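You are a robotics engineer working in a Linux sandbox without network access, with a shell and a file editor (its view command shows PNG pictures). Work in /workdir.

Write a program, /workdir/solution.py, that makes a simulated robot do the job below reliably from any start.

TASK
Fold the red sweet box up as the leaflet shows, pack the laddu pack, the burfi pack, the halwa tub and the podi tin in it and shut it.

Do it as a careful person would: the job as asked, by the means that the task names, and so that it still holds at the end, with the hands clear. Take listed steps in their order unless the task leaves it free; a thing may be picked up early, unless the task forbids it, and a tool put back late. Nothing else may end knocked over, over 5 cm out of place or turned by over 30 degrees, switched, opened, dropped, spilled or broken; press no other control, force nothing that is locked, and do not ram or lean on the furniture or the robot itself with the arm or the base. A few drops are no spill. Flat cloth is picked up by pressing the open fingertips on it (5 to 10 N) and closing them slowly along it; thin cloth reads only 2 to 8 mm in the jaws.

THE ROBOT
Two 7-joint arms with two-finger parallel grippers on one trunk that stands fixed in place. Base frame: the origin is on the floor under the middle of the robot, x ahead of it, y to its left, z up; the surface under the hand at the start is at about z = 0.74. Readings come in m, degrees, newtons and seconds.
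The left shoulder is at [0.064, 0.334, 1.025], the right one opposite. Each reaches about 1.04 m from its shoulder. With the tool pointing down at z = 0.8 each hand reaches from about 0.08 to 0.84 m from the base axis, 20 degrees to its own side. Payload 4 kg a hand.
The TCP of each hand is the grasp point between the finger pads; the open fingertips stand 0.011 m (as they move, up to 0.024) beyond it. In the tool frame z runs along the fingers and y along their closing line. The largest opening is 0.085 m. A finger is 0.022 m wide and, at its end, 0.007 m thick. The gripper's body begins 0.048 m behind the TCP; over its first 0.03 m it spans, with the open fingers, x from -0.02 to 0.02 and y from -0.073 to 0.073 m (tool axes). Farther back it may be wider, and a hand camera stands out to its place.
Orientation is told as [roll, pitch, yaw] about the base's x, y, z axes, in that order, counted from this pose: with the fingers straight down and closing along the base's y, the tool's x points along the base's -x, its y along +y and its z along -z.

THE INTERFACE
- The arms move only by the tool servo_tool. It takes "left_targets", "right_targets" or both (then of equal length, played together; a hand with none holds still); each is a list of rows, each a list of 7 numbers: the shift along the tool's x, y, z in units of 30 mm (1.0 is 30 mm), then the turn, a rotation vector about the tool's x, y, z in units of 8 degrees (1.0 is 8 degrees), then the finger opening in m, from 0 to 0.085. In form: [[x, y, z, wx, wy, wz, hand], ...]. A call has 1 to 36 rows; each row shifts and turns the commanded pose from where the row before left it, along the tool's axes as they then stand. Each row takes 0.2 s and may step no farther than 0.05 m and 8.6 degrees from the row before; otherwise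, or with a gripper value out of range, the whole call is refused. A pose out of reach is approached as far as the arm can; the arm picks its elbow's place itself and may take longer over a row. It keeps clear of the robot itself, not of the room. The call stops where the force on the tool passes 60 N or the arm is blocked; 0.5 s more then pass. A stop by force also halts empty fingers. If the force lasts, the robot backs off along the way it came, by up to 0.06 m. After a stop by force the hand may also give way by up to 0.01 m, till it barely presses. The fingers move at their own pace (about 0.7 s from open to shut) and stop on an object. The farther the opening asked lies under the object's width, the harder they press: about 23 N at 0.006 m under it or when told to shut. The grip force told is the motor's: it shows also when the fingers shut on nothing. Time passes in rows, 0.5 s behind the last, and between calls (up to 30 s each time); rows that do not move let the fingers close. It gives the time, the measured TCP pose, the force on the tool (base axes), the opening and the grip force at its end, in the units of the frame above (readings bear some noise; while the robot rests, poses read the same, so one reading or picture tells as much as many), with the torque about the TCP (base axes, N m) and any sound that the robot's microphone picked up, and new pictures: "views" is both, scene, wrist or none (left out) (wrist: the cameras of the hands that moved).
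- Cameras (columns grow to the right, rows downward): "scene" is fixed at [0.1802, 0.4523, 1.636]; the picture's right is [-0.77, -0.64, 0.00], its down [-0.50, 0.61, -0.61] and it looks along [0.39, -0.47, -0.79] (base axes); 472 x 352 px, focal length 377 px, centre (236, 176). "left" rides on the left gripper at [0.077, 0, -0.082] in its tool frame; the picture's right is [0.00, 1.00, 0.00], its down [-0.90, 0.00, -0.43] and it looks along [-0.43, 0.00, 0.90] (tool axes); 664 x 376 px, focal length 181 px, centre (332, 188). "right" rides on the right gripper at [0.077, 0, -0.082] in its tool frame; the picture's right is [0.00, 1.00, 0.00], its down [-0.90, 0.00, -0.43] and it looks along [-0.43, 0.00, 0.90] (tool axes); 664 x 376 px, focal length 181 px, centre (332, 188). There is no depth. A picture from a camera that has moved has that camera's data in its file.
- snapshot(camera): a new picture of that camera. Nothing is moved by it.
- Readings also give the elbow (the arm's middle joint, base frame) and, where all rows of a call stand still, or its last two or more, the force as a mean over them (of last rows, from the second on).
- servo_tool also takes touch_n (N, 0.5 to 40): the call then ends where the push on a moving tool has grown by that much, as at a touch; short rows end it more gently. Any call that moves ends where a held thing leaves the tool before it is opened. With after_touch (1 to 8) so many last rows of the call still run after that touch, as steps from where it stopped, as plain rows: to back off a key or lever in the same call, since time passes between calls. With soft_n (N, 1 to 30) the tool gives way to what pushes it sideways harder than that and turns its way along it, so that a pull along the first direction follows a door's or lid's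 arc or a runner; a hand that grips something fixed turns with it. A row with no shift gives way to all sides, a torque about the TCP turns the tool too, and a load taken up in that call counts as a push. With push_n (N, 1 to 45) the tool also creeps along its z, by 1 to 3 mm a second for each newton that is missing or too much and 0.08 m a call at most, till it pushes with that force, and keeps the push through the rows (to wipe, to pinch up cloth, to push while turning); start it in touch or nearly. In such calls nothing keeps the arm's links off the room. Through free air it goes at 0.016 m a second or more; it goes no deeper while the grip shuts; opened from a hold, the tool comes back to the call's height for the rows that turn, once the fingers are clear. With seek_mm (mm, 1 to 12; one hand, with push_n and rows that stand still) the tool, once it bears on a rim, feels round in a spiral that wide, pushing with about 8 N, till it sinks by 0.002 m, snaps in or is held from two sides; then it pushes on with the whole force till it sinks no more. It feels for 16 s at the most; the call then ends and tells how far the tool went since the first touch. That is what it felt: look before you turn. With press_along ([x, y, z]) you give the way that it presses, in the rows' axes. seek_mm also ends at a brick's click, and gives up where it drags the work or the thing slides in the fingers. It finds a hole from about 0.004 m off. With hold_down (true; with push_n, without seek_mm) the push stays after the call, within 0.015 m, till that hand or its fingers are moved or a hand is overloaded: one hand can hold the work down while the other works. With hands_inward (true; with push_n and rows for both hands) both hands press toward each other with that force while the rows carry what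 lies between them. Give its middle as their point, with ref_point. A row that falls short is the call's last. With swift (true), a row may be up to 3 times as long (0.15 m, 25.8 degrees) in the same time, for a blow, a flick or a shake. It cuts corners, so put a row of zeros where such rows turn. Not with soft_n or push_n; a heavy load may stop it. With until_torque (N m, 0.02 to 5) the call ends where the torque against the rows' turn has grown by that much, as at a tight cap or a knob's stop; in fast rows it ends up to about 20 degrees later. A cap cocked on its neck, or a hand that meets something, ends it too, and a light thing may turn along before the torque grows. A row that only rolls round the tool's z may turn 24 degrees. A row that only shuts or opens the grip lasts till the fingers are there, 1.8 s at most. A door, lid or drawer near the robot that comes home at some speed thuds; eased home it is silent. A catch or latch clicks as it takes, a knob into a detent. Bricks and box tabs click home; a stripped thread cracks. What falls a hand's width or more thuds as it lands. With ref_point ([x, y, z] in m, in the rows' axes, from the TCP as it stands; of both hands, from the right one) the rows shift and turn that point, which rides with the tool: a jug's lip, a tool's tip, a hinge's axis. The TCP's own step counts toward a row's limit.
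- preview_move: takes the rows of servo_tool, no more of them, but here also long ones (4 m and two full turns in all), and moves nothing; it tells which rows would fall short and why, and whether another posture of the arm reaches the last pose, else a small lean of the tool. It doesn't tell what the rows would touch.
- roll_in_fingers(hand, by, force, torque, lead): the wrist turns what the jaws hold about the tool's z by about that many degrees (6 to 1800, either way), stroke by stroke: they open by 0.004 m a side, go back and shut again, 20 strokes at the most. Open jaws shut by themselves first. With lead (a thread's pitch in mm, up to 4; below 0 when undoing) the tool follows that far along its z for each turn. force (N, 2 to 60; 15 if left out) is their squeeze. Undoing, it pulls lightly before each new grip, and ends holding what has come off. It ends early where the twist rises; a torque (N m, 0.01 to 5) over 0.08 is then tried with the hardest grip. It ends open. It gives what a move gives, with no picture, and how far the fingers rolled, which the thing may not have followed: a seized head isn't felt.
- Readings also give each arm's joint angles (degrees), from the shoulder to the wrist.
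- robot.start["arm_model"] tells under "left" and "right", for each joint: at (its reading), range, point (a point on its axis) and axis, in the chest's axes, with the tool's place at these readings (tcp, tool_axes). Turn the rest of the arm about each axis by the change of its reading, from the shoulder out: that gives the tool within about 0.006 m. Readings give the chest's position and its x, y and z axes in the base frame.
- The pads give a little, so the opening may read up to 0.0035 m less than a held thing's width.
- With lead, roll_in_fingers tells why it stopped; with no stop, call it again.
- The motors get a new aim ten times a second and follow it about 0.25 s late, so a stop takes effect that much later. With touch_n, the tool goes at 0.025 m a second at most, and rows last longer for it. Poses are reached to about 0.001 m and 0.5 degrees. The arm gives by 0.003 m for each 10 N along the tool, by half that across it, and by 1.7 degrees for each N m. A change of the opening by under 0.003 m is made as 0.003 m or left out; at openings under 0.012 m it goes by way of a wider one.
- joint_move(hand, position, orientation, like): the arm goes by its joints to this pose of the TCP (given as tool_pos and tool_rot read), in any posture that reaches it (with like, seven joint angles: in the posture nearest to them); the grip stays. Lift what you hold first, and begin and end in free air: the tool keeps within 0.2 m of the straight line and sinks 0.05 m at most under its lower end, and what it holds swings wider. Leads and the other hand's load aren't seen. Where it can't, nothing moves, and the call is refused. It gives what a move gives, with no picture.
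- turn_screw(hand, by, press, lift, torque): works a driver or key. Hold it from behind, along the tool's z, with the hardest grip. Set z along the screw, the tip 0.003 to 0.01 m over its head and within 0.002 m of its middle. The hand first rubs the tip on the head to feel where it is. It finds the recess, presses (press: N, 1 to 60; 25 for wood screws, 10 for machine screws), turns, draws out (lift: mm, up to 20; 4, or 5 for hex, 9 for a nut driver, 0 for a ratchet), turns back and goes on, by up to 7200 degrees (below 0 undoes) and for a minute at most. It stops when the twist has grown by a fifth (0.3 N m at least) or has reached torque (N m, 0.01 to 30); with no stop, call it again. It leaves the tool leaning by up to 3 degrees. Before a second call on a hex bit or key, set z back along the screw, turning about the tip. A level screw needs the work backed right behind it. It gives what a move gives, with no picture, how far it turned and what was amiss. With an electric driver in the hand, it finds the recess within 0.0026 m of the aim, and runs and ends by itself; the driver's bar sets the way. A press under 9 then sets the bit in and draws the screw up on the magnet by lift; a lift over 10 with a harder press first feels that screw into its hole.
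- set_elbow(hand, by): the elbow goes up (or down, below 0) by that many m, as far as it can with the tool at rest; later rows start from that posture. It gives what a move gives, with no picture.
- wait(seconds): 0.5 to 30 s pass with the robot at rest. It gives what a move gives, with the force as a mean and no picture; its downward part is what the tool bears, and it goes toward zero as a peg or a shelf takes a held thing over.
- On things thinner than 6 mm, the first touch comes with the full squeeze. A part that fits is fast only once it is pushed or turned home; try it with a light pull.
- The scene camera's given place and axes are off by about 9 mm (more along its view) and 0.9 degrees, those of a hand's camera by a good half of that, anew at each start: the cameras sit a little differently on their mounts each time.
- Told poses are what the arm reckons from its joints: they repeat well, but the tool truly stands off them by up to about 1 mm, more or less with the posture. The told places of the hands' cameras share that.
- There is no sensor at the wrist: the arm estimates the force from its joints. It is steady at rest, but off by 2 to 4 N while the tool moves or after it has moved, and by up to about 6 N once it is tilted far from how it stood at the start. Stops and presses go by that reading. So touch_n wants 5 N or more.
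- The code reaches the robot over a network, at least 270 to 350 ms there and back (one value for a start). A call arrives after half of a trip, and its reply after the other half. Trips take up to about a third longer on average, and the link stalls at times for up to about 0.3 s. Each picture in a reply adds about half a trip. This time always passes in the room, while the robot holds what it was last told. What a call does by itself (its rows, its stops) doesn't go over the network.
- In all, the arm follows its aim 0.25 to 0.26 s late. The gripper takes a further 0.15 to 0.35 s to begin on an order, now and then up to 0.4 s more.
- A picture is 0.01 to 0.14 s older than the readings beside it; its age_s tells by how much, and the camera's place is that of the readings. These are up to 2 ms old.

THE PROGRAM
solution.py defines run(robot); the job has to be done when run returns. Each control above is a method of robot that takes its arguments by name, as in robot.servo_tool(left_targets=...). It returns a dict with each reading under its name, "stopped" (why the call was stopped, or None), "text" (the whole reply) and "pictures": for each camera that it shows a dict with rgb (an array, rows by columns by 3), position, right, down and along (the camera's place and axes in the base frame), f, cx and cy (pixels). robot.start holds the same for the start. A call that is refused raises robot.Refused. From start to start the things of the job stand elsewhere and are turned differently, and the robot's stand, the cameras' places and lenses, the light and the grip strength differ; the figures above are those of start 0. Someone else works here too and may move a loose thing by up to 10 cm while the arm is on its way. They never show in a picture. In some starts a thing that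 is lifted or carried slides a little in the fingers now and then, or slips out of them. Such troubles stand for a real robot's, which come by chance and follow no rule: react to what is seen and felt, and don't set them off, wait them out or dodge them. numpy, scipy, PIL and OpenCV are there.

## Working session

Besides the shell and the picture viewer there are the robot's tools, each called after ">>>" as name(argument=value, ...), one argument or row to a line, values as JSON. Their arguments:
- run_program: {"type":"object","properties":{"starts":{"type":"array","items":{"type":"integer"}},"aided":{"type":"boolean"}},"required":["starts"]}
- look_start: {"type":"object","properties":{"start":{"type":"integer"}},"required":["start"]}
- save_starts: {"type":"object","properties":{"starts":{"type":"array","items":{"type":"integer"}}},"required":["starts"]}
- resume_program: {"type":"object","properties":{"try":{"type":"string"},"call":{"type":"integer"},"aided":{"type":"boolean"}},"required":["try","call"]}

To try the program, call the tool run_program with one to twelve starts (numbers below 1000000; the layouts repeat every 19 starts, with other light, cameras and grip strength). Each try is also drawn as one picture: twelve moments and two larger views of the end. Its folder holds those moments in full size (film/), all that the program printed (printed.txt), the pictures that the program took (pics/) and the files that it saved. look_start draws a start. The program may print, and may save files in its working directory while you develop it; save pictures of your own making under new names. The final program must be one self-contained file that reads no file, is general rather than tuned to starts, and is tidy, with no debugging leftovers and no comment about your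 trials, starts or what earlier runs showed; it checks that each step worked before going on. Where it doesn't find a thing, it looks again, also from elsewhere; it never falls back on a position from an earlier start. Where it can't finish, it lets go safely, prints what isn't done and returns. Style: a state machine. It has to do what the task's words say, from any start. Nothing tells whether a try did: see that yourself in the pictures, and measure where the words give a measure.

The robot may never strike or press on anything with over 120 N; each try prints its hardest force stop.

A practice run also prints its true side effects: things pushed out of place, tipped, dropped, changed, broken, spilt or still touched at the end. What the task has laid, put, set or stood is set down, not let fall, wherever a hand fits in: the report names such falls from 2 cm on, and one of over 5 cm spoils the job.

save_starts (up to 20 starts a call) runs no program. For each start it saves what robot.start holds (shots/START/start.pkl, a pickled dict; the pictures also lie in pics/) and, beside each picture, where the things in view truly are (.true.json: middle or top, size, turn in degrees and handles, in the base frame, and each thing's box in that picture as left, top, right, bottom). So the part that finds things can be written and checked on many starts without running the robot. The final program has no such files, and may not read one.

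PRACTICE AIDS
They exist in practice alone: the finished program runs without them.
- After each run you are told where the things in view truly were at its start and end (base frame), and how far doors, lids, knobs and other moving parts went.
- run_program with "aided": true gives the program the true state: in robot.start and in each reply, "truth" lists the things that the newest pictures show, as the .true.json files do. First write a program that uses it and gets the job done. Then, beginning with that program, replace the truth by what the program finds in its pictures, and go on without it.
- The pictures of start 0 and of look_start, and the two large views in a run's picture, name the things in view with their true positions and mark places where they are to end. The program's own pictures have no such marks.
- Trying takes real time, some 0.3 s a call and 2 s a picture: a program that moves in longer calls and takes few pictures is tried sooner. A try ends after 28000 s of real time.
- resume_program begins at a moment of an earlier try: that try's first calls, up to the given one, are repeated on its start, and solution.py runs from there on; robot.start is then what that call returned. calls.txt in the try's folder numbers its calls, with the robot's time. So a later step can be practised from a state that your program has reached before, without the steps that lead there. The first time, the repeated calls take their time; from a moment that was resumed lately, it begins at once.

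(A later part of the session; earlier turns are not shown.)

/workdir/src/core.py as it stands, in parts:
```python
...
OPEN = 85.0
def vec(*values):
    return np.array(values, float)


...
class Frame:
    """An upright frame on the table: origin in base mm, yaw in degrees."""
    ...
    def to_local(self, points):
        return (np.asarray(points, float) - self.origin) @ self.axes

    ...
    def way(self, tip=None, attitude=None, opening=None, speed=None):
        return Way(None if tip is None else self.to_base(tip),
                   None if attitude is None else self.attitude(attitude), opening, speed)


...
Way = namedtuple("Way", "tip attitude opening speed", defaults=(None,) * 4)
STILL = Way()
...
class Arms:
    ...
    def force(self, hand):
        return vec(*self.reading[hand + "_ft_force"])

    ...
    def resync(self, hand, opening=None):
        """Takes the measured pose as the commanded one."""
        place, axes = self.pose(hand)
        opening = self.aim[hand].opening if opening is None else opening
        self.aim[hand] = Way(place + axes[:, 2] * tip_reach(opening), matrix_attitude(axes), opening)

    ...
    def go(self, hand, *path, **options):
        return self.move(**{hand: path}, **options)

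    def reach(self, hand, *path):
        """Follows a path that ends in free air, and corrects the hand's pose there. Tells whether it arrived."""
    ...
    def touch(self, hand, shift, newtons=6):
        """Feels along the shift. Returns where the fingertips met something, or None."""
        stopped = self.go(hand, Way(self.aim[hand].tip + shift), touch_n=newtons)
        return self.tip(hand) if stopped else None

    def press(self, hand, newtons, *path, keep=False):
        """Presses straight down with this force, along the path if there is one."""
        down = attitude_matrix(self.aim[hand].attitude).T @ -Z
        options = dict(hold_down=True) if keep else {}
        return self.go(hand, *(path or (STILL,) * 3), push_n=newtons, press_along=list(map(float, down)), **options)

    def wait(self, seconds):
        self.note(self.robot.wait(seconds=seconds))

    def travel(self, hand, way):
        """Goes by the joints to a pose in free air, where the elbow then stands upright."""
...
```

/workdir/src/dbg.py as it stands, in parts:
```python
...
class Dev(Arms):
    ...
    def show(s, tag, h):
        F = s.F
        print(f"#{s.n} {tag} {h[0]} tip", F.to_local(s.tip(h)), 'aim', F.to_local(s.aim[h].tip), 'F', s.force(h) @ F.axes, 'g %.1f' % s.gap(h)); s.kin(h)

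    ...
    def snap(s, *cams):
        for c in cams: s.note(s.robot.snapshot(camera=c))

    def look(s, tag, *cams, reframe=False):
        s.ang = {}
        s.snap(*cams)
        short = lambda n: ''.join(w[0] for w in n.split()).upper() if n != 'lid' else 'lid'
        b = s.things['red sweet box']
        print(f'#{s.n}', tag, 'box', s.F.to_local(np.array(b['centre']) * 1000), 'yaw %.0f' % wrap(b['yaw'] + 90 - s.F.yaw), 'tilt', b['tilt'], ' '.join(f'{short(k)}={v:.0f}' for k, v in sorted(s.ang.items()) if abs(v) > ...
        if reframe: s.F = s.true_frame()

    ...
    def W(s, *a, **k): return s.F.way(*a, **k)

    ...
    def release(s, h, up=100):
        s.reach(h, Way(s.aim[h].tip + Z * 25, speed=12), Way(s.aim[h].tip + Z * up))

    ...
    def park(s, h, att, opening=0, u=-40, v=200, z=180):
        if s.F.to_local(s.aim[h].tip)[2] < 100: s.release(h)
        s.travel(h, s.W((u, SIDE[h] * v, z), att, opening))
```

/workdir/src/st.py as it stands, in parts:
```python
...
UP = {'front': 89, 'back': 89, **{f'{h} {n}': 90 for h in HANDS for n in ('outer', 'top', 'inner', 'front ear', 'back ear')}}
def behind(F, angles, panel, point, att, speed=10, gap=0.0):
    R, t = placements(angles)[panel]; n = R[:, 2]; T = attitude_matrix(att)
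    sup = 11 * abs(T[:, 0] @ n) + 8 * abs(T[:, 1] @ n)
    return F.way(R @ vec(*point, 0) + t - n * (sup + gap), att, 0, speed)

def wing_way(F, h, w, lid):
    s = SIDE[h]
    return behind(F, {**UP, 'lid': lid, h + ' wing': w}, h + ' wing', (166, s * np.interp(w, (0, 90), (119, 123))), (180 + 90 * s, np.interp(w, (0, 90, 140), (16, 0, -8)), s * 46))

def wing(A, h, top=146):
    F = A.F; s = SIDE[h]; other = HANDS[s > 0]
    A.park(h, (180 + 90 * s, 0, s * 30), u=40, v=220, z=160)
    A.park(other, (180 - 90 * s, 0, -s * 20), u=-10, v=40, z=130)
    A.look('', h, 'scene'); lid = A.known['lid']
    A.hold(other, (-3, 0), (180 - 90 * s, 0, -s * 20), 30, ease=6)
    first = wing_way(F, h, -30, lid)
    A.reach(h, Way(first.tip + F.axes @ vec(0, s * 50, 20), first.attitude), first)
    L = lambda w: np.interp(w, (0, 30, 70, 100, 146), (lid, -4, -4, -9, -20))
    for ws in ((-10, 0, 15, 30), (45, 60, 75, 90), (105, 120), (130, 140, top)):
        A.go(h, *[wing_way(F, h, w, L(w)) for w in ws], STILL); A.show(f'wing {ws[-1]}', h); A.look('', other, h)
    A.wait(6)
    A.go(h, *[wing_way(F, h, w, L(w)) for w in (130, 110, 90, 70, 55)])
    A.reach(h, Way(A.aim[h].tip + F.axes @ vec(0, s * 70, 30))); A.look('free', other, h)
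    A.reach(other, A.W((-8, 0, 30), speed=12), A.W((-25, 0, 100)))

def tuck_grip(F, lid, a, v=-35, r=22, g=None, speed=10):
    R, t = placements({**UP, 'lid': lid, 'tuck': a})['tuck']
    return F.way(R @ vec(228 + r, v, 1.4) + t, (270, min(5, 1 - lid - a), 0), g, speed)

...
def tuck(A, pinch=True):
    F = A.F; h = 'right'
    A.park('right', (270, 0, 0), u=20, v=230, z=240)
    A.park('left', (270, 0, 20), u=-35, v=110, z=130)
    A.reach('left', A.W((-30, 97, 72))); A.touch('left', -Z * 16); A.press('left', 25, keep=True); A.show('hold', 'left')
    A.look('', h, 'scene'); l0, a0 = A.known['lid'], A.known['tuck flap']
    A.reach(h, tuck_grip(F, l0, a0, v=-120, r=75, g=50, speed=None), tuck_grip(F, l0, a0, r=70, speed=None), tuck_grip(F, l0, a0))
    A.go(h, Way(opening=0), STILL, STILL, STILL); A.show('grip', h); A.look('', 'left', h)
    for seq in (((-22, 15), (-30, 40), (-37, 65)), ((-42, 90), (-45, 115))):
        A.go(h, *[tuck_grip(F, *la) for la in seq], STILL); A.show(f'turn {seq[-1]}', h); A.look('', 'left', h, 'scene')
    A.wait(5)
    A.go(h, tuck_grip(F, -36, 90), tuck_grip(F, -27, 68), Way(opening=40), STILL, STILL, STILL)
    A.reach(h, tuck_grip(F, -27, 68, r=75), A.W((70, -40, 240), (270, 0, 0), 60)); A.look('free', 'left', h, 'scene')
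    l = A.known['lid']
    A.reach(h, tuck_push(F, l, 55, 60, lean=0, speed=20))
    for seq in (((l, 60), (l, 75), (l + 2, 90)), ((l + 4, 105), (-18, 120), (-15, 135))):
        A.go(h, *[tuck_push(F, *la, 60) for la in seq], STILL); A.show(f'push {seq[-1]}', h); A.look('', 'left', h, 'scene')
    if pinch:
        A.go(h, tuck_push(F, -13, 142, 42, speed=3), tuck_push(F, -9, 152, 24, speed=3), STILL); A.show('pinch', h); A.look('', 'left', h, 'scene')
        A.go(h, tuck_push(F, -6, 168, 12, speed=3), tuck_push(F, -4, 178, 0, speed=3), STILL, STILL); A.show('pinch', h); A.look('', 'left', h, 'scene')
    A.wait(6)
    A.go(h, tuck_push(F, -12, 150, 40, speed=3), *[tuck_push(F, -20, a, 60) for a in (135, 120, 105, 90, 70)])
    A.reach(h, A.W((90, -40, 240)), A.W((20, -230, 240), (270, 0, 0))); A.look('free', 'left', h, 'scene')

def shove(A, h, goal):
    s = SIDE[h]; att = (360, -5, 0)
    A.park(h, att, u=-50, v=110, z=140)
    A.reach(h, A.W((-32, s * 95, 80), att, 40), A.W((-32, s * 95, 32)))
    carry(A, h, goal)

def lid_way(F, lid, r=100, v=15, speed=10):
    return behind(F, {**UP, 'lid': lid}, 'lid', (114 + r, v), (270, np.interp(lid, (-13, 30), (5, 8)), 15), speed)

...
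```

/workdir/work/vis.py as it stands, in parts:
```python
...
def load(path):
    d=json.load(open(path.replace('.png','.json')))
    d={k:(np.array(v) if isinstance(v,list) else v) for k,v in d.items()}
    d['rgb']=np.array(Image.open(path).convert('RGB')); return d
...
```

View /workdir/runs/045_start2/film.png

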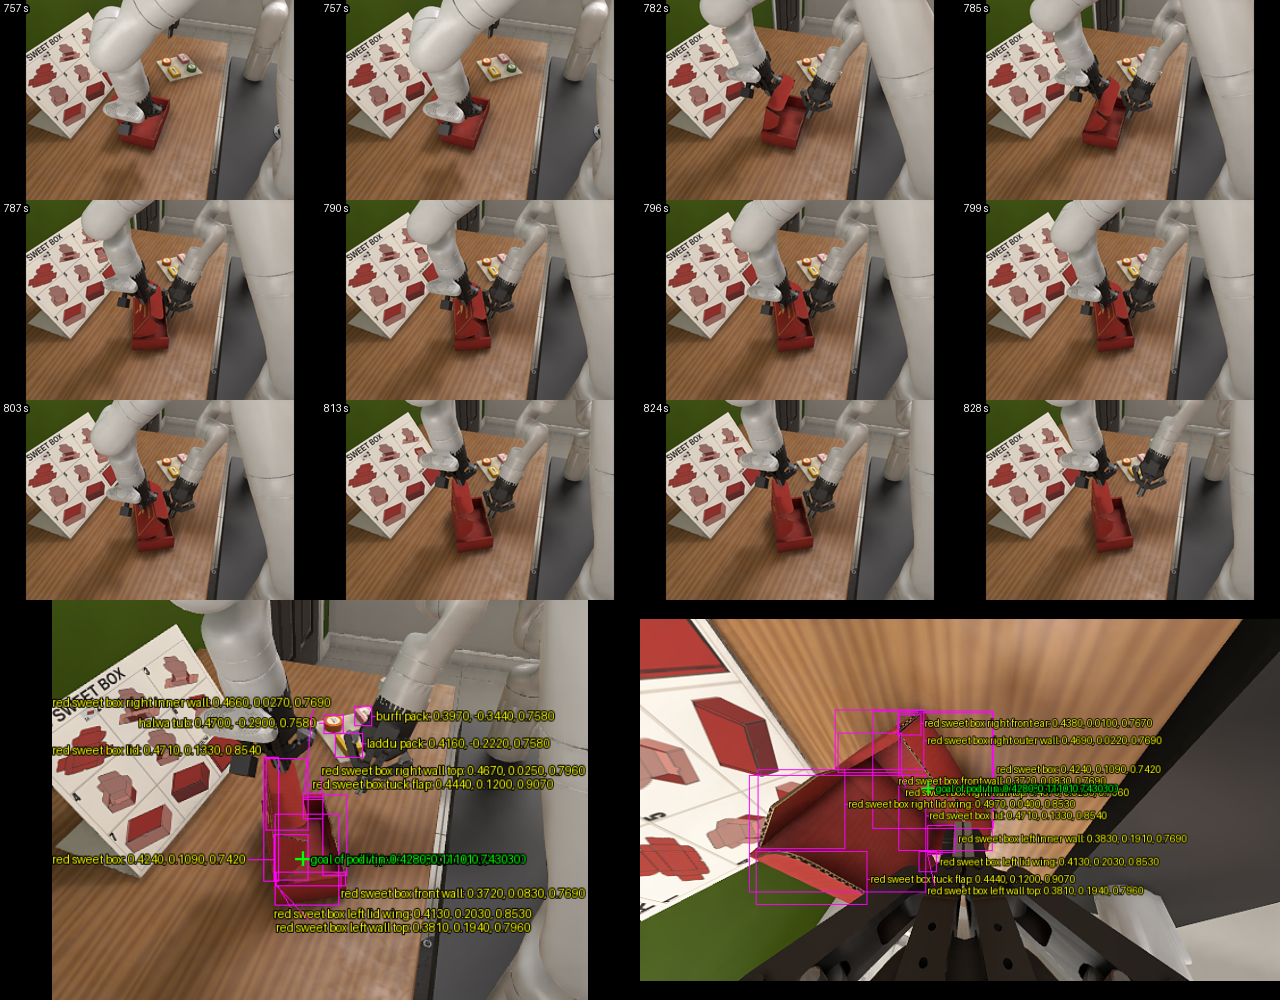

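```bash
cd /workdir
python3 - <<'E'
import json,glob,numpy as np
for s in range(19):
    T={}
    for f in glob.glob(f'shots/{s}/pics/*.true.json'):
        for t in json.load(open(f))['things']: T[t['name']]=t
    o=[]
    for n in ('laddu pack','burfi pack','halwa tub','podi tin'):
        if n in T:
            c=np.array(T[n]['centre'])*1000; o.append(f"{n[0]}({c[0]:.0f},{c[1]:.0f}) d{np.linalg.norm([c[0]-62,c[1]+332,68]):.0f} y{T[n]['yaw']:.0f} {np.round(np.array(T[n]['size'])*1000).astype(int).tolist() if s<2 else ''}")
    print(s,' '.join(o),[n for n in T if 'sweet' not in n and n not in ('laddu pack','burfi pack','halwa tub','podi tin')], set(tuple(T[n]['size']) for n in T if 'size' in T[n] and 'pack' in n))
E
```

```text
0 l(425,-362) d371 y170 [64, 40, 20] b(358,-259) d312 y170 [64, 40, 20] h(339,-347) d286 y170 [48, 48, 21] p(444,-274) d392 y170 [48, 48, 21] [] {(0.064, 0.04, 0.02)}
1 l(491,-247) d443 y113 [64, 40, 20] b(542,-135) d523 y113 [64, 40, 20] h(458,-167) d434 y113 [48, 48, 21] p(575,-215) d531 y113 [48, 48, 21] ['draining board'] {(0.064, 0.04, 0.02)}
2 l(416,-222) d377 y-52  b(397,-344) d342 y-52  h(470,-290) d416 y-52  p(343,-275) d295 y-52  ['draining board'] {(0.064, 0.04, 0.02)}
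3 l(379,-251) d334 y134  b(385,-128) d388 y134  h(319,-189) d302 y134  p(446,-191) d415 y134  [] {(0.064, 0.04, 0.02)}
4 l(396,-130) d396 y14  b(499,-197) d462 y14  h(480,-109) d479 y14  p(415,-218) d377 y14  ['draining board'] {(0.064, 0.04, 0.02)}
5 l(573,-60) d583 y-12  b(637,-165) d603 y-12  h(659,-78) d652 y-12  p(552,-147) d528 y-12  ['draining board'] {(0.064, 0.04, 0.02)}
6 l(582,-296) d526 y135  b(587,-173) d553 y135  h(520,-234) d473 y135  p(648,-235) d598 y135  ['draining board'] {(0.064, 0.04, 0.02)}
7 l(477,-156) d456 y40  b(600,-171) d566 y40  h(544,-101) d539 y40  p(533,-227) d487 y40  ['draining board'] {(0.064, 0.04, 0.02)}
8 l(416,-338) d361 y70  b(529,-290) d474 y70  h(446,-257) d397 y70  p(500,-372) d445 y70  ['draining board'] {(0.064, 0.04, 0.02)}
9 l(350,-216) d318 y48  b(473,-214) d433 y48  h(408,-151) d396 y48  p(414,-278) d363 y48  [] {(0.064, 0.04, 0.02)}
10 l(475,-175) d447 y-133  b(352,-174) d337 y-133  h(415,-238) d372 y-133  p(411,-111) d419 y-133  [] {(0.064, 0.04, 0.02)}
11 l(409,-184) d383 y101  b(481,-84) d492 y101  h(392,-99) d410 y101  p(498,-169) d470 y101  ['draining board'] {(0.064, 0.04, 0.02)}
12 l(313,-153) d316 y95  b(396,-62) d435 y95  h(306,-67) d367 y95  p(403,-149) d393 y95  [] {(0.064, 0.04, 0.02)}
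13 l(570,-191) d532 y33  b(689,-220) d641 y33  h(642,-143) d614 y33  p(616,-268) d562 y33  [] {(0.064, 0.04, 0.02)}
14 l(352,-60) d403 y-75  b(287,-165) d288 y-75  h(375,-144) d371 y-75  p(264,-81) d329 y-75  [] {(0.064, 0.04, 0.02)}
15 l(300,-333) d248 y46  b(423,-335) d367 y46  h(360,-270) d312 y46  p(363,-397) d315 y46  [] {(0.064, 0.04, 0.02)}
16 l(460,-266) d409 y106  b(524,-161) d497 y106  h(437,-182) d410 y106  p(548,-245) d498 y106  ['draining board'] {(0.064, 0.04, 0.02)}
17 l(382,-116) d392 y42  b(505,-127) d493 y42  h(447,-58) d477 y42  p(440,-185) d411 y42  [] {(0.064, 0.04, 0.02)}
18 l(377,-75) d412 y-46  b(370,-198) d343 y-46  h(437,-138) d428 y-46  p(310,-136) d323 y-46  ['draining board'] {(0.064, 0.04, 0.02)}
```

```bash
cd /workdir/src; python3 - <<'E'
s=open('st.py').read()
s=s.replace("def wing(A, h, top=146)","def wing(A, h, top=154)").replace("(0, 30, 70, 100, 146), (lid, -4, -4, -9, -20)","(0, 30, 70, 100, 154), (lid, -4, -4, -9, -21)")
s=s.replace("A.reach(other, A.W((-8, 0, 30), speed=12), A.W((-25, 0, 100)))","A.reach(other, Way(A.aim[other].tip + Z * 22, speed=12), A.W((-25, 0, 100)))")
s=s.replace("""    A.go(h, tuck_grip(F, -36, 90), tuck_grip(F, -27, 68), Way(opening=40), STILL, STILL, STILL)
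    A.reach(h, tuck_grip(F, -27, 68, r=75), A.W((70, -40, 240), (270, 0, 0), 60))""","""    A.go(h, tuck_grip(F, -30, 92), tuck_grip(F, -15, 70), Way(opening=40), STILL, STILL, STILL)
    A.reach(h, tuck_grip(F, -15, 70, r=75), A.W((50, -40, 240), (270, 0, 0), 60))""")
s=s[:s.index('def lid_way')]+'''def lid_way(F, lid, r=100, v=-10, speed=10):
    return behind(F, {**UP, 'lid': lid}, 'lid', (114 + r, v), (270, 6, 20), speed)

def shut(A):
    F = A.F; h = 'left'
    A.park('right', (90, 0, -18), u=-35, v=120, z=130)
    A.reach('right', A.W((-25, -103, 72))); A.touch('right', -Z * 16); A.press('right', 25, keep=True); A.show('hold', 'right')
    A.park(h, (270, 6, 20), u=110, v=170, z=190)
    A.reach(h, lid_way(F, -28, v=130, speed=None), lid_way(F, -28, speed=None))
    for seq in ((-13, 0, 15), (22, 30), (38, 46), (54, 62), (68, 74), (80, 85)):
        A.go(h, *[lid_way(F, l) for l in seq], STILL); A.show(f'lid {seq[-1]}', h); A.look('', 'right', 'scene')
        assert A.force(h)[2] < 20
    for n in (6, 15):
        A.press(h, n, *[STILL] * 8); A.show(f'press {n}', h); A.look('', 'right', 'scene')
    A.wait(5)
    A.release(h); A.look('free', 'right', 'scene'); A.wait(10); A.look('later', 'right', 'scene')
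    A.release('right')

SEATS = {'laddu pack': (-23, 39, 64, 9, -6), 'burfi pack': (-23, -39, 64, 9, -6), 'halwa tub': (25, 30, 48, 14, -20), 'podi tin': (25, -30, 48, 14, -20)}

def pack(A, name):
    F = A.F; h = 'right'; u, v, width, depth, lean = SEATS[name]
    t = A.things[name]; c = vec(*t['centre']) * 1000; top = t['foot_top_z'][1] * 1000; tall = t['size'][2] * 1000
    yaw = (t['yaw'] - 90 - 200) % 180 + 200 if 'pack' in name else 270
    I = Frame(c[0], c[1], top, yaw); att = (0, lean, 0)
    A.travel(h, I.way((0, 0, 90), att)); A.reach(h, I.way((0, 0, 25), att, min(OPEN, width + 22))); A.snap(h)
    A.reach(h, I.way((0, 0, -depth), att, speed=12))
    A.go(h, Way(opening=width - 3), STILL, STILL, STILL, STILL); A.show('grip', h); print('     finger', A.reading[h + '_finger_force'])
    z = 2.8 + tall - depth; back = min(u, -24)
    A.go(h, I.way((0, 0, 70), att, speed=15), F.way((-45, -160, 100), att, speed=25), F.way((back, v, 100), att, speed=25), F.way((back, v, 62), att, speed=12), F.way((u, v, z + 30), att, speed=10), F.way((u, v, z + 8), att, speed=10), STILL)
    A.show('over', h)
    A.touch(h, -Z * 11, 5); A.show(f'down {z:.1f}', h)
    A.go(h, Way(A.aim[h].tip + Z * 0.5, opening=width + 5), STILL, STILL, STILL)
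    A.reach(h, F.way((u, v, z + 30), att, speed=10), F.way((back, v, 62), att, speed=15), F.way((back - 10, v, 100), att), F.way((-45, -160, 110), att)); A.look('placed', h, 'scene')
    t = A.things[name]; print('     ', name, F.to_local(vec(*t['centre']) * 1000), t['yaw'], t['tilt'])
'''
open('st.py','w').write(s)
E
cat > t18.py <<'E'

def run(robot):
    A = Dev(robot); A.only = ('lid', 'flap')
    A.resync('right', 0.0); A.resync('left', 0.0)
    A.park('left', (270, 0, 20), u=-30, v=200, z=160)
    shove(A, 'right', Frame(440, 100, 740, 0))
    wing(A, 'right'); wing(A, 'left'); A.look('wings', 'scene', 'left', reframe=True)
    A.reach('right', A.W((-60, -150, 180)))
    tuck(A); A.release('left'); A.park('left', (270, 0, 20), u=0, v=260, z=160); A.look('tuck', 'scene', 'right', reframe=True)
    for name in SEATS: pack(A, name)
    A.look('packed', 'scene', 'right', reframe=True)
    shut(A)
E
cat core.py model.py dbg.py st.py t18.py > ../solution.py
```

```text
(no output)
```

>>> resume_program(
  try="041_start2",
  call=274,
  aided=true,
)

```text
start 2: the program crashed; ended at 924 s after 209 calls; force stops 0; side effects: sweet box lid is still touched; sweet box right side is still touched; sweet box right roll is still touched; picture: runs/046_start2/film.png
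truly, at the start (base frame, m): red sweet box middle [0.377, 0.075, 0.741], turned -94.0 degrees; laddu pack middle [0.416, -0.222, 0.758], turned -52.0 degrees; red sweet box inside top [0.381, 0.075, 0.743], turned -94.0 degrees; burfi pack middle [0.397, -0.344, 0.758], turned -52.0 degrees; halwa tub middle [0.47, -0.29, 0.758], turned -52.0 degrees; podi tin middle [0.343, -0.275, 0.758], turned -52.0 degrees; red sweet box right outer wall middle [0.369, -0.051, 0.741], turned to -0.0 degrees (shut 90.0, open 0.0); red sweet box right wall top middle [0.367, -0.081, 0.741], turned to 0.0 degrees (shut 90.0, open 0.0); red sweet box right back ear middle [0.454, -0.051, 0.741], turned to 0.0 degrees (shut 90.0, open 0.0); red sweet box right front ear middle [0.284, -0.04, 0.741], turned to -0.0 degrees (shut 90.0, open 0.0); red sweet box back wall middle [0.463, 0.07, 0.741], turned to -0.0 degrees (shut 90.0, open 0.0); red sweet box right inner wall middle [0.365, -0.112, 0.741], turned to 0.0 degrees (shut 90.0, open 0.0); red sweet box front wall middle [0.291, 0.081, 0.741], turned to 0.0 degrees (shut 90.0, open 0.0); draining board middle [0.406, -0.283, 0.744], turned -52.0 degrees; red sweet box right lid wing middle [0.543, -0.043, 0.741], turned to 0.0 degrees (shut 90.0, open 0.0); red sweet box lid middle [0.548, 0.064, 0.741], turned to -0.0 degrees (shut 90.0, open 0.0)
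truly, at the end (base frame, m): red sweet box middle [0.406, 0.106, 0.742], turned -69.0 degrees; laddu pack middle [0.377, 0.136, 0.753], turned 106.0 degrees; burfi pack middle [0.396, 0.062, 0.753], turned 109.0 degrees; halwa tub middle [0.479, -0.035, 0.75], turned 180.0 degrees; podi tin middle [0.446, 0.087, 0.754], turned 56.0 degrees; red sweet box right wall top middle [0.439, 0.017, 0.796], turned to 95.8 degrees (shut 90.0, open 0.0); red sweet box lid middle [0.431, 0.115, 0.845], turned to 30.9 degrees (shut 90.0, open 0.0); red sweet box right lid wing middle [0.447, 0.024, 0.836], turned to 79.0 degrees (shut 90.0, open 0.0); red sweet box tuck flap middle [0.386, 0.099, 0.876], turned to 103.2 degrees (shut 90.0, open 0.0); red sweet box right outer wall middle [0.441, 0.014, 0.769], turned to 89.4 degrees (shut 90.0, open 0.0); red sweet box right inner wall middle [0.438, 0.02, 0.769], turned to 84.6 degrees (shut 90.0, open 0.0); red sweet box left lid wing middle [0.383, 0.191, 0.836], turned to 89.0 degrees (shut 90.0, open 0.0); red sweet box back wall middle [0.46, 0.127, 0.769], turned to 91.4 degrees (shut 90.0, open 0.0); red sweet box front wall middle [0.35, 0.085, 0.769], turned to 89.5 degrees (shut 90.0, open 0.0); red sweet box left wall top middle [0.372, 0.195, 0.796], turned to 92.4 degrees (shut 90.0, open 0.0); red sweet box left inner wall middle [0.373, 0.191, 0.769], turned to 86.9 degrees (shut 90.0, open 0.0)
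truly, parts that move: red sweet box right outer wall turns from 90 (shut) to 0 (open) degrees: -0 at the start, -0 to 90.4 on the way, 89.4 at the end; red sweet box right wall top turns from 90 (shut) to 0 (open) degrees: 0 at the start, 0 to 95.8 on the way, 95.8 at the end; red sweet box right back ear turns from 90 (shut) to 0 (open) degrees: 0 at the start, 0 to 89.5 on the way, 89.5 at the end; red sweet box right front ear turns from 90 (shut) to 0 (open) degrees: -0 at the start, -0 to -0 on the way, -0 at the end; red sweet box back wall turns from 90 (shut) to 0 (open) degrees: -0 at the start, -0 to 91.4 on the way, 91.4 at the end; red sweet box right inner wall turns from 90 (shut) to 0 (open) degrees: 0 at the start, 0 to 87.8 on the way, 84.6 at the end; red sweet box front wall turns from 90 (shut) to 0 (open) degrees: 0 at the start, 0 to 89.5 on the way, 89.5 at the end; red sweet box right lid wing turns from 90 (shut) to 0 (open) degrees: 0 at the start, 0 to 150.4 on the way, 79 at the end
] g 63.7
#147 placed box [0. 0. 1.] yaw 0 tilt 0 LLW=89 lid=-14 RLW=82 TF=104
      laddu pack [-22.  38.  13.] 90.0 0
#153 grip r tip [ -45.3 -444.    19.4] aim [ -45. -444.   19.] F [ 2.1 -0.4 -1.5] g 63.7
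     finger 6.9
#155 over r tip [-24.9 -38.3  23.8] aim [-23.  -39.   21.8] F [ 1.5 -3.  -1.7] g 63.7
#156 down 13.8 r tip [-25.2 -38.   17.3] aim [-25.2 -38.   16.6] F [ 0.8 -2.4 -0.5] g 63.7
#160 placed box [0. 0. 1.] yaw 0 tilt 0 LLW=89 lid=-13 RLW=82 TF=104
      burfi pack [-25. -39.  13.] 90.0 0
#166 grip r tip [  27.3 -389.5   14.8] aim [  28. -390.   15.] F [ 0.1 -1.2  0.5] g 47.5
     finger 18.1
#167 over r tip [ -40.8 -119.5   99.1] aim [ -40.8 -119.5   99.1] F [ 0.7 -0.8  0.2] g 45.4
#168 down 9.8 r tip [ -41.5 -119.3   88.1] aim [ -40.8 -119.5   88.1] F [ 1.5  0.7 -0.4] g 45.4
#172 placed box [0. 0. 1.] yaw 0 tilt 0 LLW=89 lid=-13 RLW=82 TF=104
      halwa tub [  37. -135.   10.] 180.0 180
#178 grip r tip [ -99.  -374.5   15.1] aim [ -99. -375.   15.] F [ 1.5 -1.  -1.2] g 47.5
     finger 17.8
#180 over r tip [ 26.  -30.1  18.6] aim [ 25.  -30.   17.8] F [ 2.7 -1.  -1.5] g 47.5
#181 down 9.8 r tip [ 26.5 -30.1  10.1] aim [ 26.6 -30.1   9.7] F [ 2.5 -1.1 -0.4] g 47.5
#185 placed box [0. 0. 1.] yaw 0 tilt 0 LLW=89 lid=-13 RLW=82 TF=104
      podi tin [ 28. -31.  13.] 38.0 0
#187 packed box [0. 0. 1.] yaw 0 tilt 0 LLW=89 lid=-13 RLW=82 TF=104
#192 hold r tip [ -24.7 -100.9   55.6] aim [ -24.7 -100.9   55.6] F [-3.5 -3.1 23.8] g 0.0
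#198 lid 15 l tip [ 45.2  -9.2 156.5] aim [ 45.5 -10.  155.8] F [1.9 2.  0.7] g 0.0
#200  box [1. 0. 1.] yaw 0 tilt 0 LLW=89 lid=13 RLW=82 TF=104
#201 lid 30 l tip [ 20.3  -9.9 149.3] aim [ 20.2 -10.  148.7] F [1.4 2.8 0.2] g 0.0
#203  box [1. 0. 1.] yaw 0 tilt 0 LLW=89 lid=26 RLW=82 TF=103
#204 lid 46 l tip [  3.5  -5.9 143.6] aim [ -4.2 -10.  133.6] F [ 9.4  6.  15. ] g 0.0
#206  box [-8.  4.  2.] yaw 5 tilt 0 LLW=89 lid=31 RLW=80 TF=103
#207 lid 62 l tip [-11.4  -5.9 126.9] aim [-23.7 -10.  111.8] F [15.1  9.9 27.8] g 0.0
#209  box [-36.   6.   2.] yaw 21 tilt 0 LLW=89 lid=31 RLW=79 TF=103
Traceback (most recent call last):
  File "solution.py", line 646, in run
    shut(A)
    ~~~~^^^
  File "solution.py", line 611, in shut
    assert A.force(h)[2] < 20
           ^^^^^^^^^^^^^^^^^^
AssertionError
```

```bash
cd /workdir; sed -n 1,75p runs/046_start2/printed.txt | cut -c1-150 | grep -v KIN | awk 'NR<=16 || (NR>=26 && NR<=62)'
```

```text
#12 carried box [1. 0. 1.] yaw 0 tilt 0 LLW=-1 lid=-13 TF=-6
#18  box [0. 0. 1.] yaw 0 tilt 0 LLW=-1 lid=-13 TF=-6
#21 hold l tip [-2.9  0.1  6.3] aim [-2.9  0.1  6.3] F [-5.2  0.2 30.4] g 0.0
#23 wing 30 r tip [  58.2 -122.8  109.4] aim [  58.  -121.7  108.8] F [ 4.1 -0.7 -3.4] g 0.0
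#25  box [0. 0. 1.] yaw 0 tilt 0 RLW=18
#26 wing 90 r tip [ 31.  -96.6 113.5] aim [ 31.9 -96.  113.1] F [ 2.  -2.  -2.6] g 0.0
#28  box [0. 0. 1.] yaw 0 tilt 0 lid=-1 RLW=88
#29 wing 120 r tip [ 36.8 -79.  116.4] aim [ 37.7 -78.  115.8] F [ 0.2 -4.6 -1.2] g 0.0
#31  box [0. 0. 1.] yaw 0 tilt 0 lid=-7 RLW=122
#32 wing 154 r tip [ 57.3 -58.7 113.5] aim [ 58.4 -58.  113.1] F [ 0.6 -1.2 -0.1] g 0.0
#34  box [0. 0. 1.] yaw 0 tilt 0 lid=-21 RLW=150
#39 free box [0. 0. 1.] yaw 0 tilt 0 lid=-14 RLW=88
#48  box [0. 1. 1.] yaw 0 tilt 0 LLW=-1 lid=-14 RLW=88 TF=-6
#51 hold r tip [-2.4 -0.1  6.1] aim [-2.4 -0.1  6.1] F [-3.4 -3.5 29.8] g 0.0
#54 wing 30 l tip [ 58.9 122.5 108.9] aim [ 58.  121.7 108.8] F [ 4.5  1.1 -0.4] g 0.0
#56  box [1. 2. 1.] yaw 0 tilt 0 LLW=21 lid=-2
#84  box [0. 0. 2.] yaw 0 tilt 0 LLW=89 lid=-14 RLW=82 TF=-6
#87 grip r tip [ 96.6 -35.1 187.1] aim [ 96.5 -35.  187.3] F [-0.6 -0.1  0.4] g 3.2
#89  box [0. 0. 1.] yaw 0 tilt 0 LLW=89 lid=-17 RLW=82 TF=12
#90 turn (-37, 65) r tip [120.1 -34.7 167.2] aim [120.2 -35.  165.8] F [ 0.7 -1.4  4.3] g 2.9
#93  box [0. 0. 1.] yaw 0 tilt 0 LLW=89 lid=-35 RLW=82 TF=64
#94 turn (-45, 115) r tip [121.3 -34.  145. ] aim [121.4 -35.  143.5] F [4.5 0.1 6.1] g 2.9
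#97  box [0. 0. 1.] yaw 0 tilt 0 LLW=89 lid=-44 RLW=82 TF=115
#103 free box [0. 0. 1.] yaw 0 tilt 0 LLW=89 lid=-14 RLW=82 TF=67
#105 push (-11.5, 90) r tip [ 84.8 -34.9 174.7] aim [ 84.7 -35.  174.1] F [ 1.7 -0.5  0.8] g 60.5
#108  box [0. 0. 1.] yaw 0 tilt 0 LLW=89 lid=-9 RLW=82 TF=85
#109 push (-15, 135) r tip [ 87.8 -35.4 148.4] aim [ 87.4 -35.  146.2] F [ 1.6 -0.1  3.1] g 60.8
#112  box [0. 0. 1.] yaw 0 tilt 0 LLW=89 lid=-12 RLW=82 TF=137
#113 pinch r tip [ 67.1 -34.7 139.7] aim [ 67.1 -34.7 139.6] F [ 3.4  2.3 -1.6] g 24.5
#116  box [0. 0. 1.] yaw 0 tilt 0 LLW=89 lid=-11 RLW=82 TF=149
#117 pinch r tip [ 64.7 -34.9 133.2] aim [ 63.9 -35.  132.4] F [2.5 2.  1.2] g 7.9
#120  box [0. 0. 1.] yaw 0 tilt 0 LLW=89 lid=-6 RLW=82 TF=172
#127 free box [0. 0. 1.] yaw 0 tilt 0 LLW=89 lid=-14 RLW=82 TF=104
#133 tuck box [0. 0. 1.] yaw 0 tilt 0 LLW=89 lid=-14 RLW=82 TF=104
#139 grip r tip [ -25.7 -322.3   19.3] aim [ -26. -322.   19.] F [ 2.3 -1.9 -0.2] g 63.7
     finger 6.3
#141 over r tip [-22.9  37.8  21.5] aim [-23.   39.   21.8] F [ 1.7 -0.7 -0.9] g 63.7
#142 down 13.8 r tip [-22.5  38.1  18.9] aim [-22.4  38.1  18.2] F [ 1.3 -1.  -0.5] g 63.7
#147 placed box [0. 0. 1.] yaw 0 tilt 0 LLW=89 lid=-14 RLW=82 TF=104
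      laddu pack [-22.  38.  13.] 90.0 0
#153 grip r tip [ -45.3 -444.    19.4] aim [ -45. -444.   19.] F [ 2.1 -0.4 -1.5] g 63.7
     finger 6.9
#155 over r tip [-24.9 -38.3  23.8] aim [-23.  -39.   21.8] F [ 1.5 -3.  -1.7] g 63.7
#156 down 13.8 r tip [-25.2 -38.   17.3] aim [-25.2 -38.   16.6] F [ 0.8 -2.4 -0.5] g 63.7
#160 placed box [0. 0. 1.] yaw 0 tilt 0 LLW=89 lid=-13 RLW=82 TF=104
      burfi pack [-25. -39.  13.] 90.0 0
#166 grip r tip [  27.3 -389.5   14.8] aim [  28. -390.   15.] F [ 0.1 -1.2  0.5] g 47.5
     finger 18.1
#167 over r tip [ -40.8 -119.5   99.1] aim [ -40.8 -119.5   99.1] F [ 0.7 -0.8  0.2] g 45.4
#168 down 9.8 r tip [ -41.5 -119.3   88.1] aim [ -40.8 -119.5   88.1] F [ 1.5  0.7 -0.4] g 45.4
#172 placed box [0. 0. 1.] yaw 0 tilt 0 LLW=89 lid=-13 RLW=82 TF=104
      halwa tub [  37. -135.   10.] 180.0 180
#178 grip r tip [ -99.  -374.5   15.1] aim [ -99. -375.   15.] F [ 1.5 -1.  -1.2] g 47.5
```

```bash
cd /workdir; grep -n "#16[5-9]\|!16" runs/046_start2/printed.txt | cut -c1-250; sed -n '436,446p' runs/046_start2/calls.txt; ls runs/046_start2/ runs/046_start2/film; ls runs/046_start2/pics | grep png | tail -n 24 | tr '\n' ' '
```

```text
56:#166 grip r tip [  27.3 -389.5   14.8] aim [  28. -390.   15.] F [ 0.1 -1.2  0.5] g 47.5
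58:#167 over r tip [ -40.8 -119.5   99.1] aim [ -40.8 -119.5   99.1] F [ 0.7 -0.8  0.2] g 45.4
59:#168 down 9.8 r tip [ -41.5 -119.3   88.1] aim [ -40.8 -119.5   88.1] F [ 1.5  0.7 -0.4] g 45.4
436 837.6 s servo_tool
437 839.0 s servo_tool
438 839.4 s snapshot
439 841.2 s servo_tool
440 843.0 s servo_tool
441 847.8 s servo_tool
442 849.1 s servo_tool
443 850.9 s servo_tool
444 857.5 s servo_tool
445 857.8 s snapshot
446 858.3 s snapshot
runs/046_start2/:
calls.txt
film
film.png
pics
printed.txt
solution.py

runs/046_start2/film:
00_551s.png
01_596s.png
02_678s.png
03_703s.png
04_719s.png
05_742s.png
06_750s.png
07_804s.png
08_858s.png
09_885s.png
10_920s.png
11_924s.png
460_scene.png 461_right.png 465_right.png 474_right.png 475_scene.png 479_right.png 487_right.png 488_scene.png 492_right.png 499_right.png 500_scene.png 504_right.png 512_right.png 513_scene.png 514_scene.png 515_right.png 527_right.png 528_scene.png 530_right.png 531_scene.png 533_right.png 534_scene.png 536_right.png 537_scene.png 
```

View /workdir/runs/046_start2/film.png

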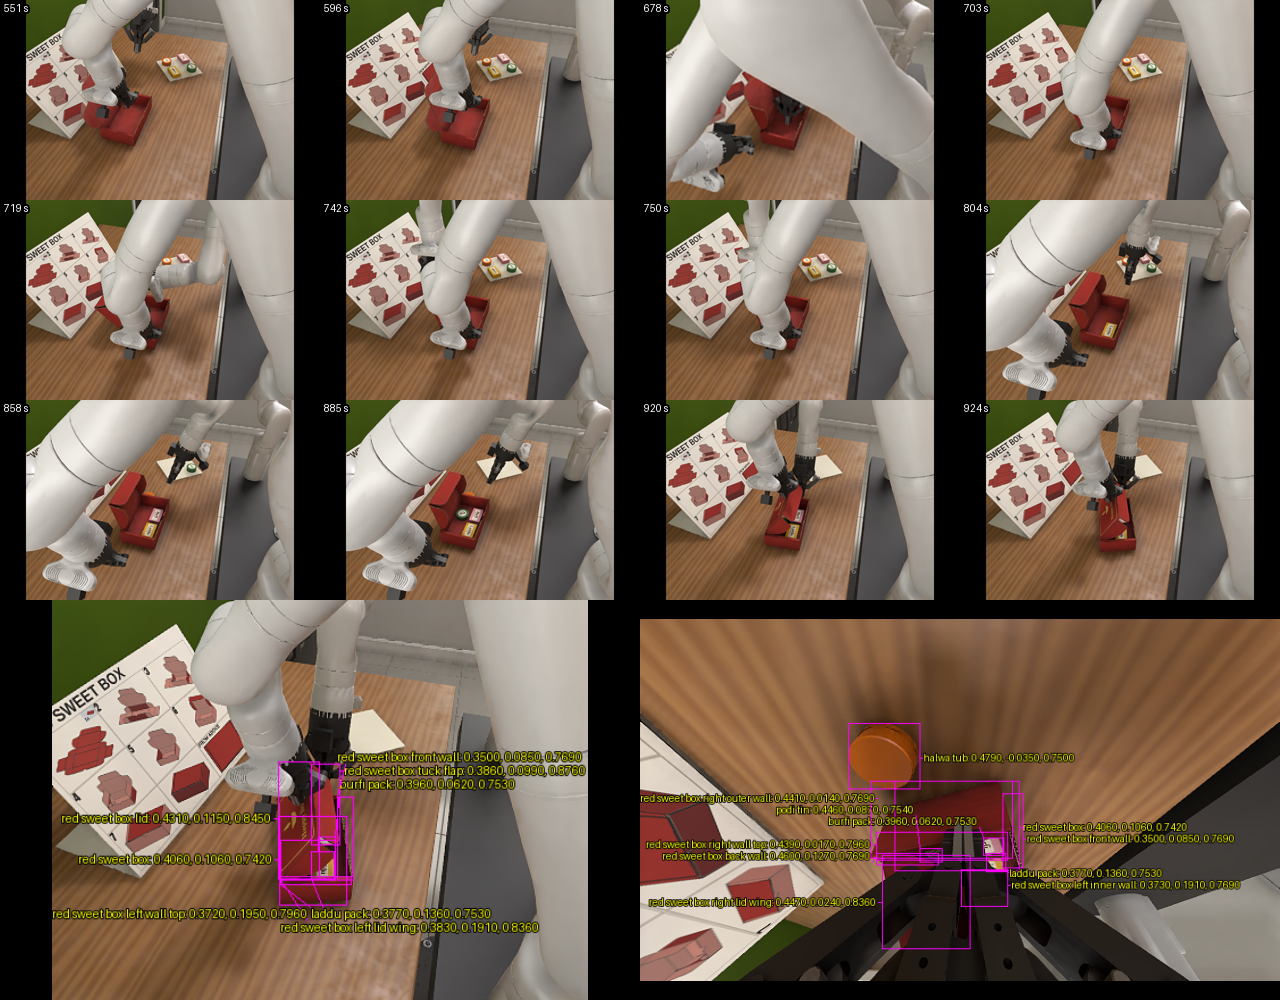

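```bash
cd /workdir/src
cat > t19.py <<'E'

def run(robot):
    A = Dev(robot); A.only = ('lid', 'flap', 'front wall'); F = A.F
    A.resync('left', 0.0); h = 'right'; s = -1
    A.go(h, Way(opening=0), STILL, STILL)
    A.park(h, (90, 0, -30), u=0, v=220, z=160)
    A.park('left', (270, 0, 18), u=-35, v=120, z=130)
    A.reach('left', A.W((-25, 99, 72))); A.touch('left', -Z * 16); A.press('left', 30, keep=True)
    first = wing_way(F, h, 60, -13)
    A.reach(h, Way(first.tip + F.axes @ vec(0, s * 50, 20), first.attitude), first)
    L = lambda w: np.interp(w, (90, 154), (-13, -21))
    A.go(h, *[wing_way(F, h, w, L(w)) for w in (75, 90, 105, 120, 130, 140, 150, 156)], STILL); A.look('', h, 'scene')
    A.wait(6)
    A.go(h, *[wing_way(F, h, w, L(w)) for w in (130, 110, 90, 70, 55)])
    A.reach(h, Way(A.aim[h].tip + F.axes @ vec(0, s * 70, 30))); A.release('left'); A.look('free', h, 'scene', reframe=True)
    shut(A)
E
cat core.py model.py dbg.py st.py t19.py > ../solution.py
```

```text
(no output)
```

>>> resume_program(
  try="046_start2",
  call=461,
  aided=true,
)

```text
start 2: the program crashed; ended at 954 s after 44 calls; force stops 0; side effects: sweet box lid is still touched; sweet box right side is still touched; sweet box right roll is still touched; picture: runs/047_start2/film.png
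truly, at the start (base frame, m): red sweet box middle [0.377, 0.075, 0.741], turned -94.0 degrees; laddu pack middle [0.416, -0.222, 0.758], turned -52.0 degrees; red sweet box inside top [0.381, 0.075, 0.743], turned -94.0 degrees; burfi pack middle [0.397, -0.344, 0.758], turned -52.0 degrees; halwa tub middle [0.47, -0.29, 0.758], turned -52.0 degrees; podi tin middle [0.343, -0.275, 0.758], turned -52.0 degrees; red sweet box right outer wall middle [0.369, -0.051, 0.741], turned to -0.0 degrees (shut 90.0, open 0.0); red sweet box right wall top middle [0.367, -0.081, 0.741], turned to 0.0 degrees (shut 90.0, open 0.0); red sweet box right back ear middle [0.454, -0.051, 0.741], turned to 0.0 degrees (shut 90.0, open 0.0); red sweet box right front ear middle [0.284, -0.04, 0.741], turned to -0.0 degrees (shut 90.0, open 0.0); red sweet box back wall middle [0.463, 0.07, 0.741], turned to -0.0 degrees (shut 90.0, open 0.0); red sweet box right inner wall middle [0.365, -0.112, 0.741], turned to 0.0 degrees (shut 90.0, open 0.0); red sweet box front wall middle [0.291, 0.081, 0.741], turned to 0.0 degrees (shut 90.0, open 0.0); draining board middle [0.406, -0.283, 0.744], turned -52.0 degrees; red sweet box right lid wing middle [0.543, -0.043, 0.741], turned to 0.0 degrees (shut 90.0, open 0.0); red sweet box lid middle [0.548, 0.064, 0.741], turned to -0.0 degrees (shut 90.0, open 0.0)
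truly, at the end (base frame, m): red sweet box middle [0.461, 0.095, 0.741], turned -78.0 degrees; laddu pack middle [0.416, -0.223, 0.758], turned -52.0 degrees; red sweet box inside top [0.465, 0.096, 0.743], turned -78.0 degrees; burfi pack middle [0.443, 0.068, 0.753], turned 101.0 degrees; halwa tub middle [0.474, 0.16, 0.753], turned 61.0 degrees; red sweet box right lid wing middle [0.476, 0.01, 0.802], turned to 90.2 degrees (shut 90.0, open 0.0); red sweet box right wall top middle [0.482, 0.003, 0.796], turned to 90.9 degrees (shut 90.0, open 0.0); red sweet box tuck flap middle [0.41, 0.084, 0.82], turned to 101.0 degrees (shut 90.0, open 0.0); red sweet box lid middle [0.467, 0.097, 0.82], turned to 64.3 degrees (shut 90.0, open 0.0); red sweet box right outer wall middle [0.482, 0.0, 0.769], turned to 90.4 degrees (shut 90.0, open 0.0); red sweet box right inner wall middle [0.481, 0.007, 0.769], turned to 88.3 degrees (shut 90.0, open 0.0); red sweet box right back ear middle [0.513, 0.01, 0.767], turned to 90.0 degrees (shut 90.0, open 0.0); red sweet box front wall middle [0.403, 0.083, 0.769], turned to 88.1 degrees (shut 90.0, open 0.0); red sweet box left lid wing middle [0.439, 0.18, 0.802], turned to 88.6 degrees (shut 90.0, open 0.0); red sweet box left wall top middle [0.441, 0.188, 0.796], turned to 93.5 degrees (shut 90.0, open 0.0); red sweet box back wall middle [0.518, 0.108, 0.769], turned to 91.4 degrees (shut 90.0, open 0.0)
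truly, parts that move: red sweet box right outer wall turns from 90 (shut) to 0 (open) degrees: -0 at the start, -0 to 90.4 on the way, 90.4 at the end; red sweet box right wall top turns from 90 (shut) to 0 (open) degrees: 0 at the start, 0 to 93.2 on the way, 90.9 at the end; red sweet box right back ear turns from 90 (shut) to 0 (open) degrees: 0 at the start, 0 to 90 on the way, 90 at the end; red sweet box right front ear turns from 90 (shut) to 0 (open) degrees: -0 at the start, -0 to 89.5 on the way, 89.5 at the end; red sweet box back wall turns from 90 (shut) to 0 (open) degrees: -0 at the start, -0 to 91.4 on the way, 91.4 at the end; red sweet box right inner wall turns from 90 (shut) to 0 (open) degrees: 0 at the start, 0 to 88.3 on the way, 88.3 at the end; red sweet box front wall turns from 90 (shut) to 0 (open) degrees: 0 at the start, 0 to 89.6 on the way, 88.1 at the end; red sweet box right lid wing turns from 90 (shut) to 0 (open) degrees: 0 at the start, 0 to 152 on the way, 90.2 at the end
#12  box [0. 0. 1.] yaw 0 tilt 0 LLW=89 lid=-21 RLW=152 TF=103
#19 free box [0. 0. 1.] yaw 0 tilt 0 LLW=89 lid=-14 RLW=90 TF=103
#24 hold r tip [ -25.1 -102.    55.4] aim [ -25.1 -102.    55.4] F [-5.6 -3.6 23.1] g 0.0
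#30 lid 15 l tip [ 45.4  -9.8 155.9] aim [ 45.5 -10.  155.8] F [ 2.6  0.9 -0.1] g 0.0
#32  box [0. 0. 1.] yaw 0 tilt 0 FW=90 LLW=89 lid=13 RLW=90 TF=103
#33 lid 30 l tip [ 20.  -10.5 148.6] aim [ 20.2 -10.  148.7] F [ 3.4  0.6 -0.8] g 0.0
#35  box [0. 0. 1.] yaw 0 tilt 0 FW=90 LLW=89 lid=26 RLW=90 TF=103
#36 lid 46 l tip [ -4.8  -9.9 134. ] aim [ -4.2 -10.  133.6] F [ 3.5 -0.1  1.5] g 0.0
#38  box [0. 0. 1.] yaw 0 tilt 0 FW=90 LLW=89 lid=42 RLW=90 TF=103
#39 lid 62 l tip [-24.   -9.9 111.5] aim [-23.7 -10.  111.8] F [2.8 1.1 3.3] g 0.0
#41  box [0. 0. 1.] yaw 0 tilt 0 FW=90 LLW=89 lid=58 RLW=90 TF=103
#42 lid 74 l tip [-29.4 -10.2 101.1] aim [-33.7 -10.   91.9] F [ 4.   5.  20.7] g 0.0
#44  box [0. 0. 1.] yaw 0 tilt 0 FW=88 LLW=89 lid=64 RLW=90 TF=101
Traceback (most recent call last):
  File "solution.py", line 650, in run
    shut(A)
    ~~~~^^^
  File "solution.py", line 611, in shut
    assert A.force(h)[2] < 20
           ^^^^^^^^^^^^^^^^^^
AssertionError
```

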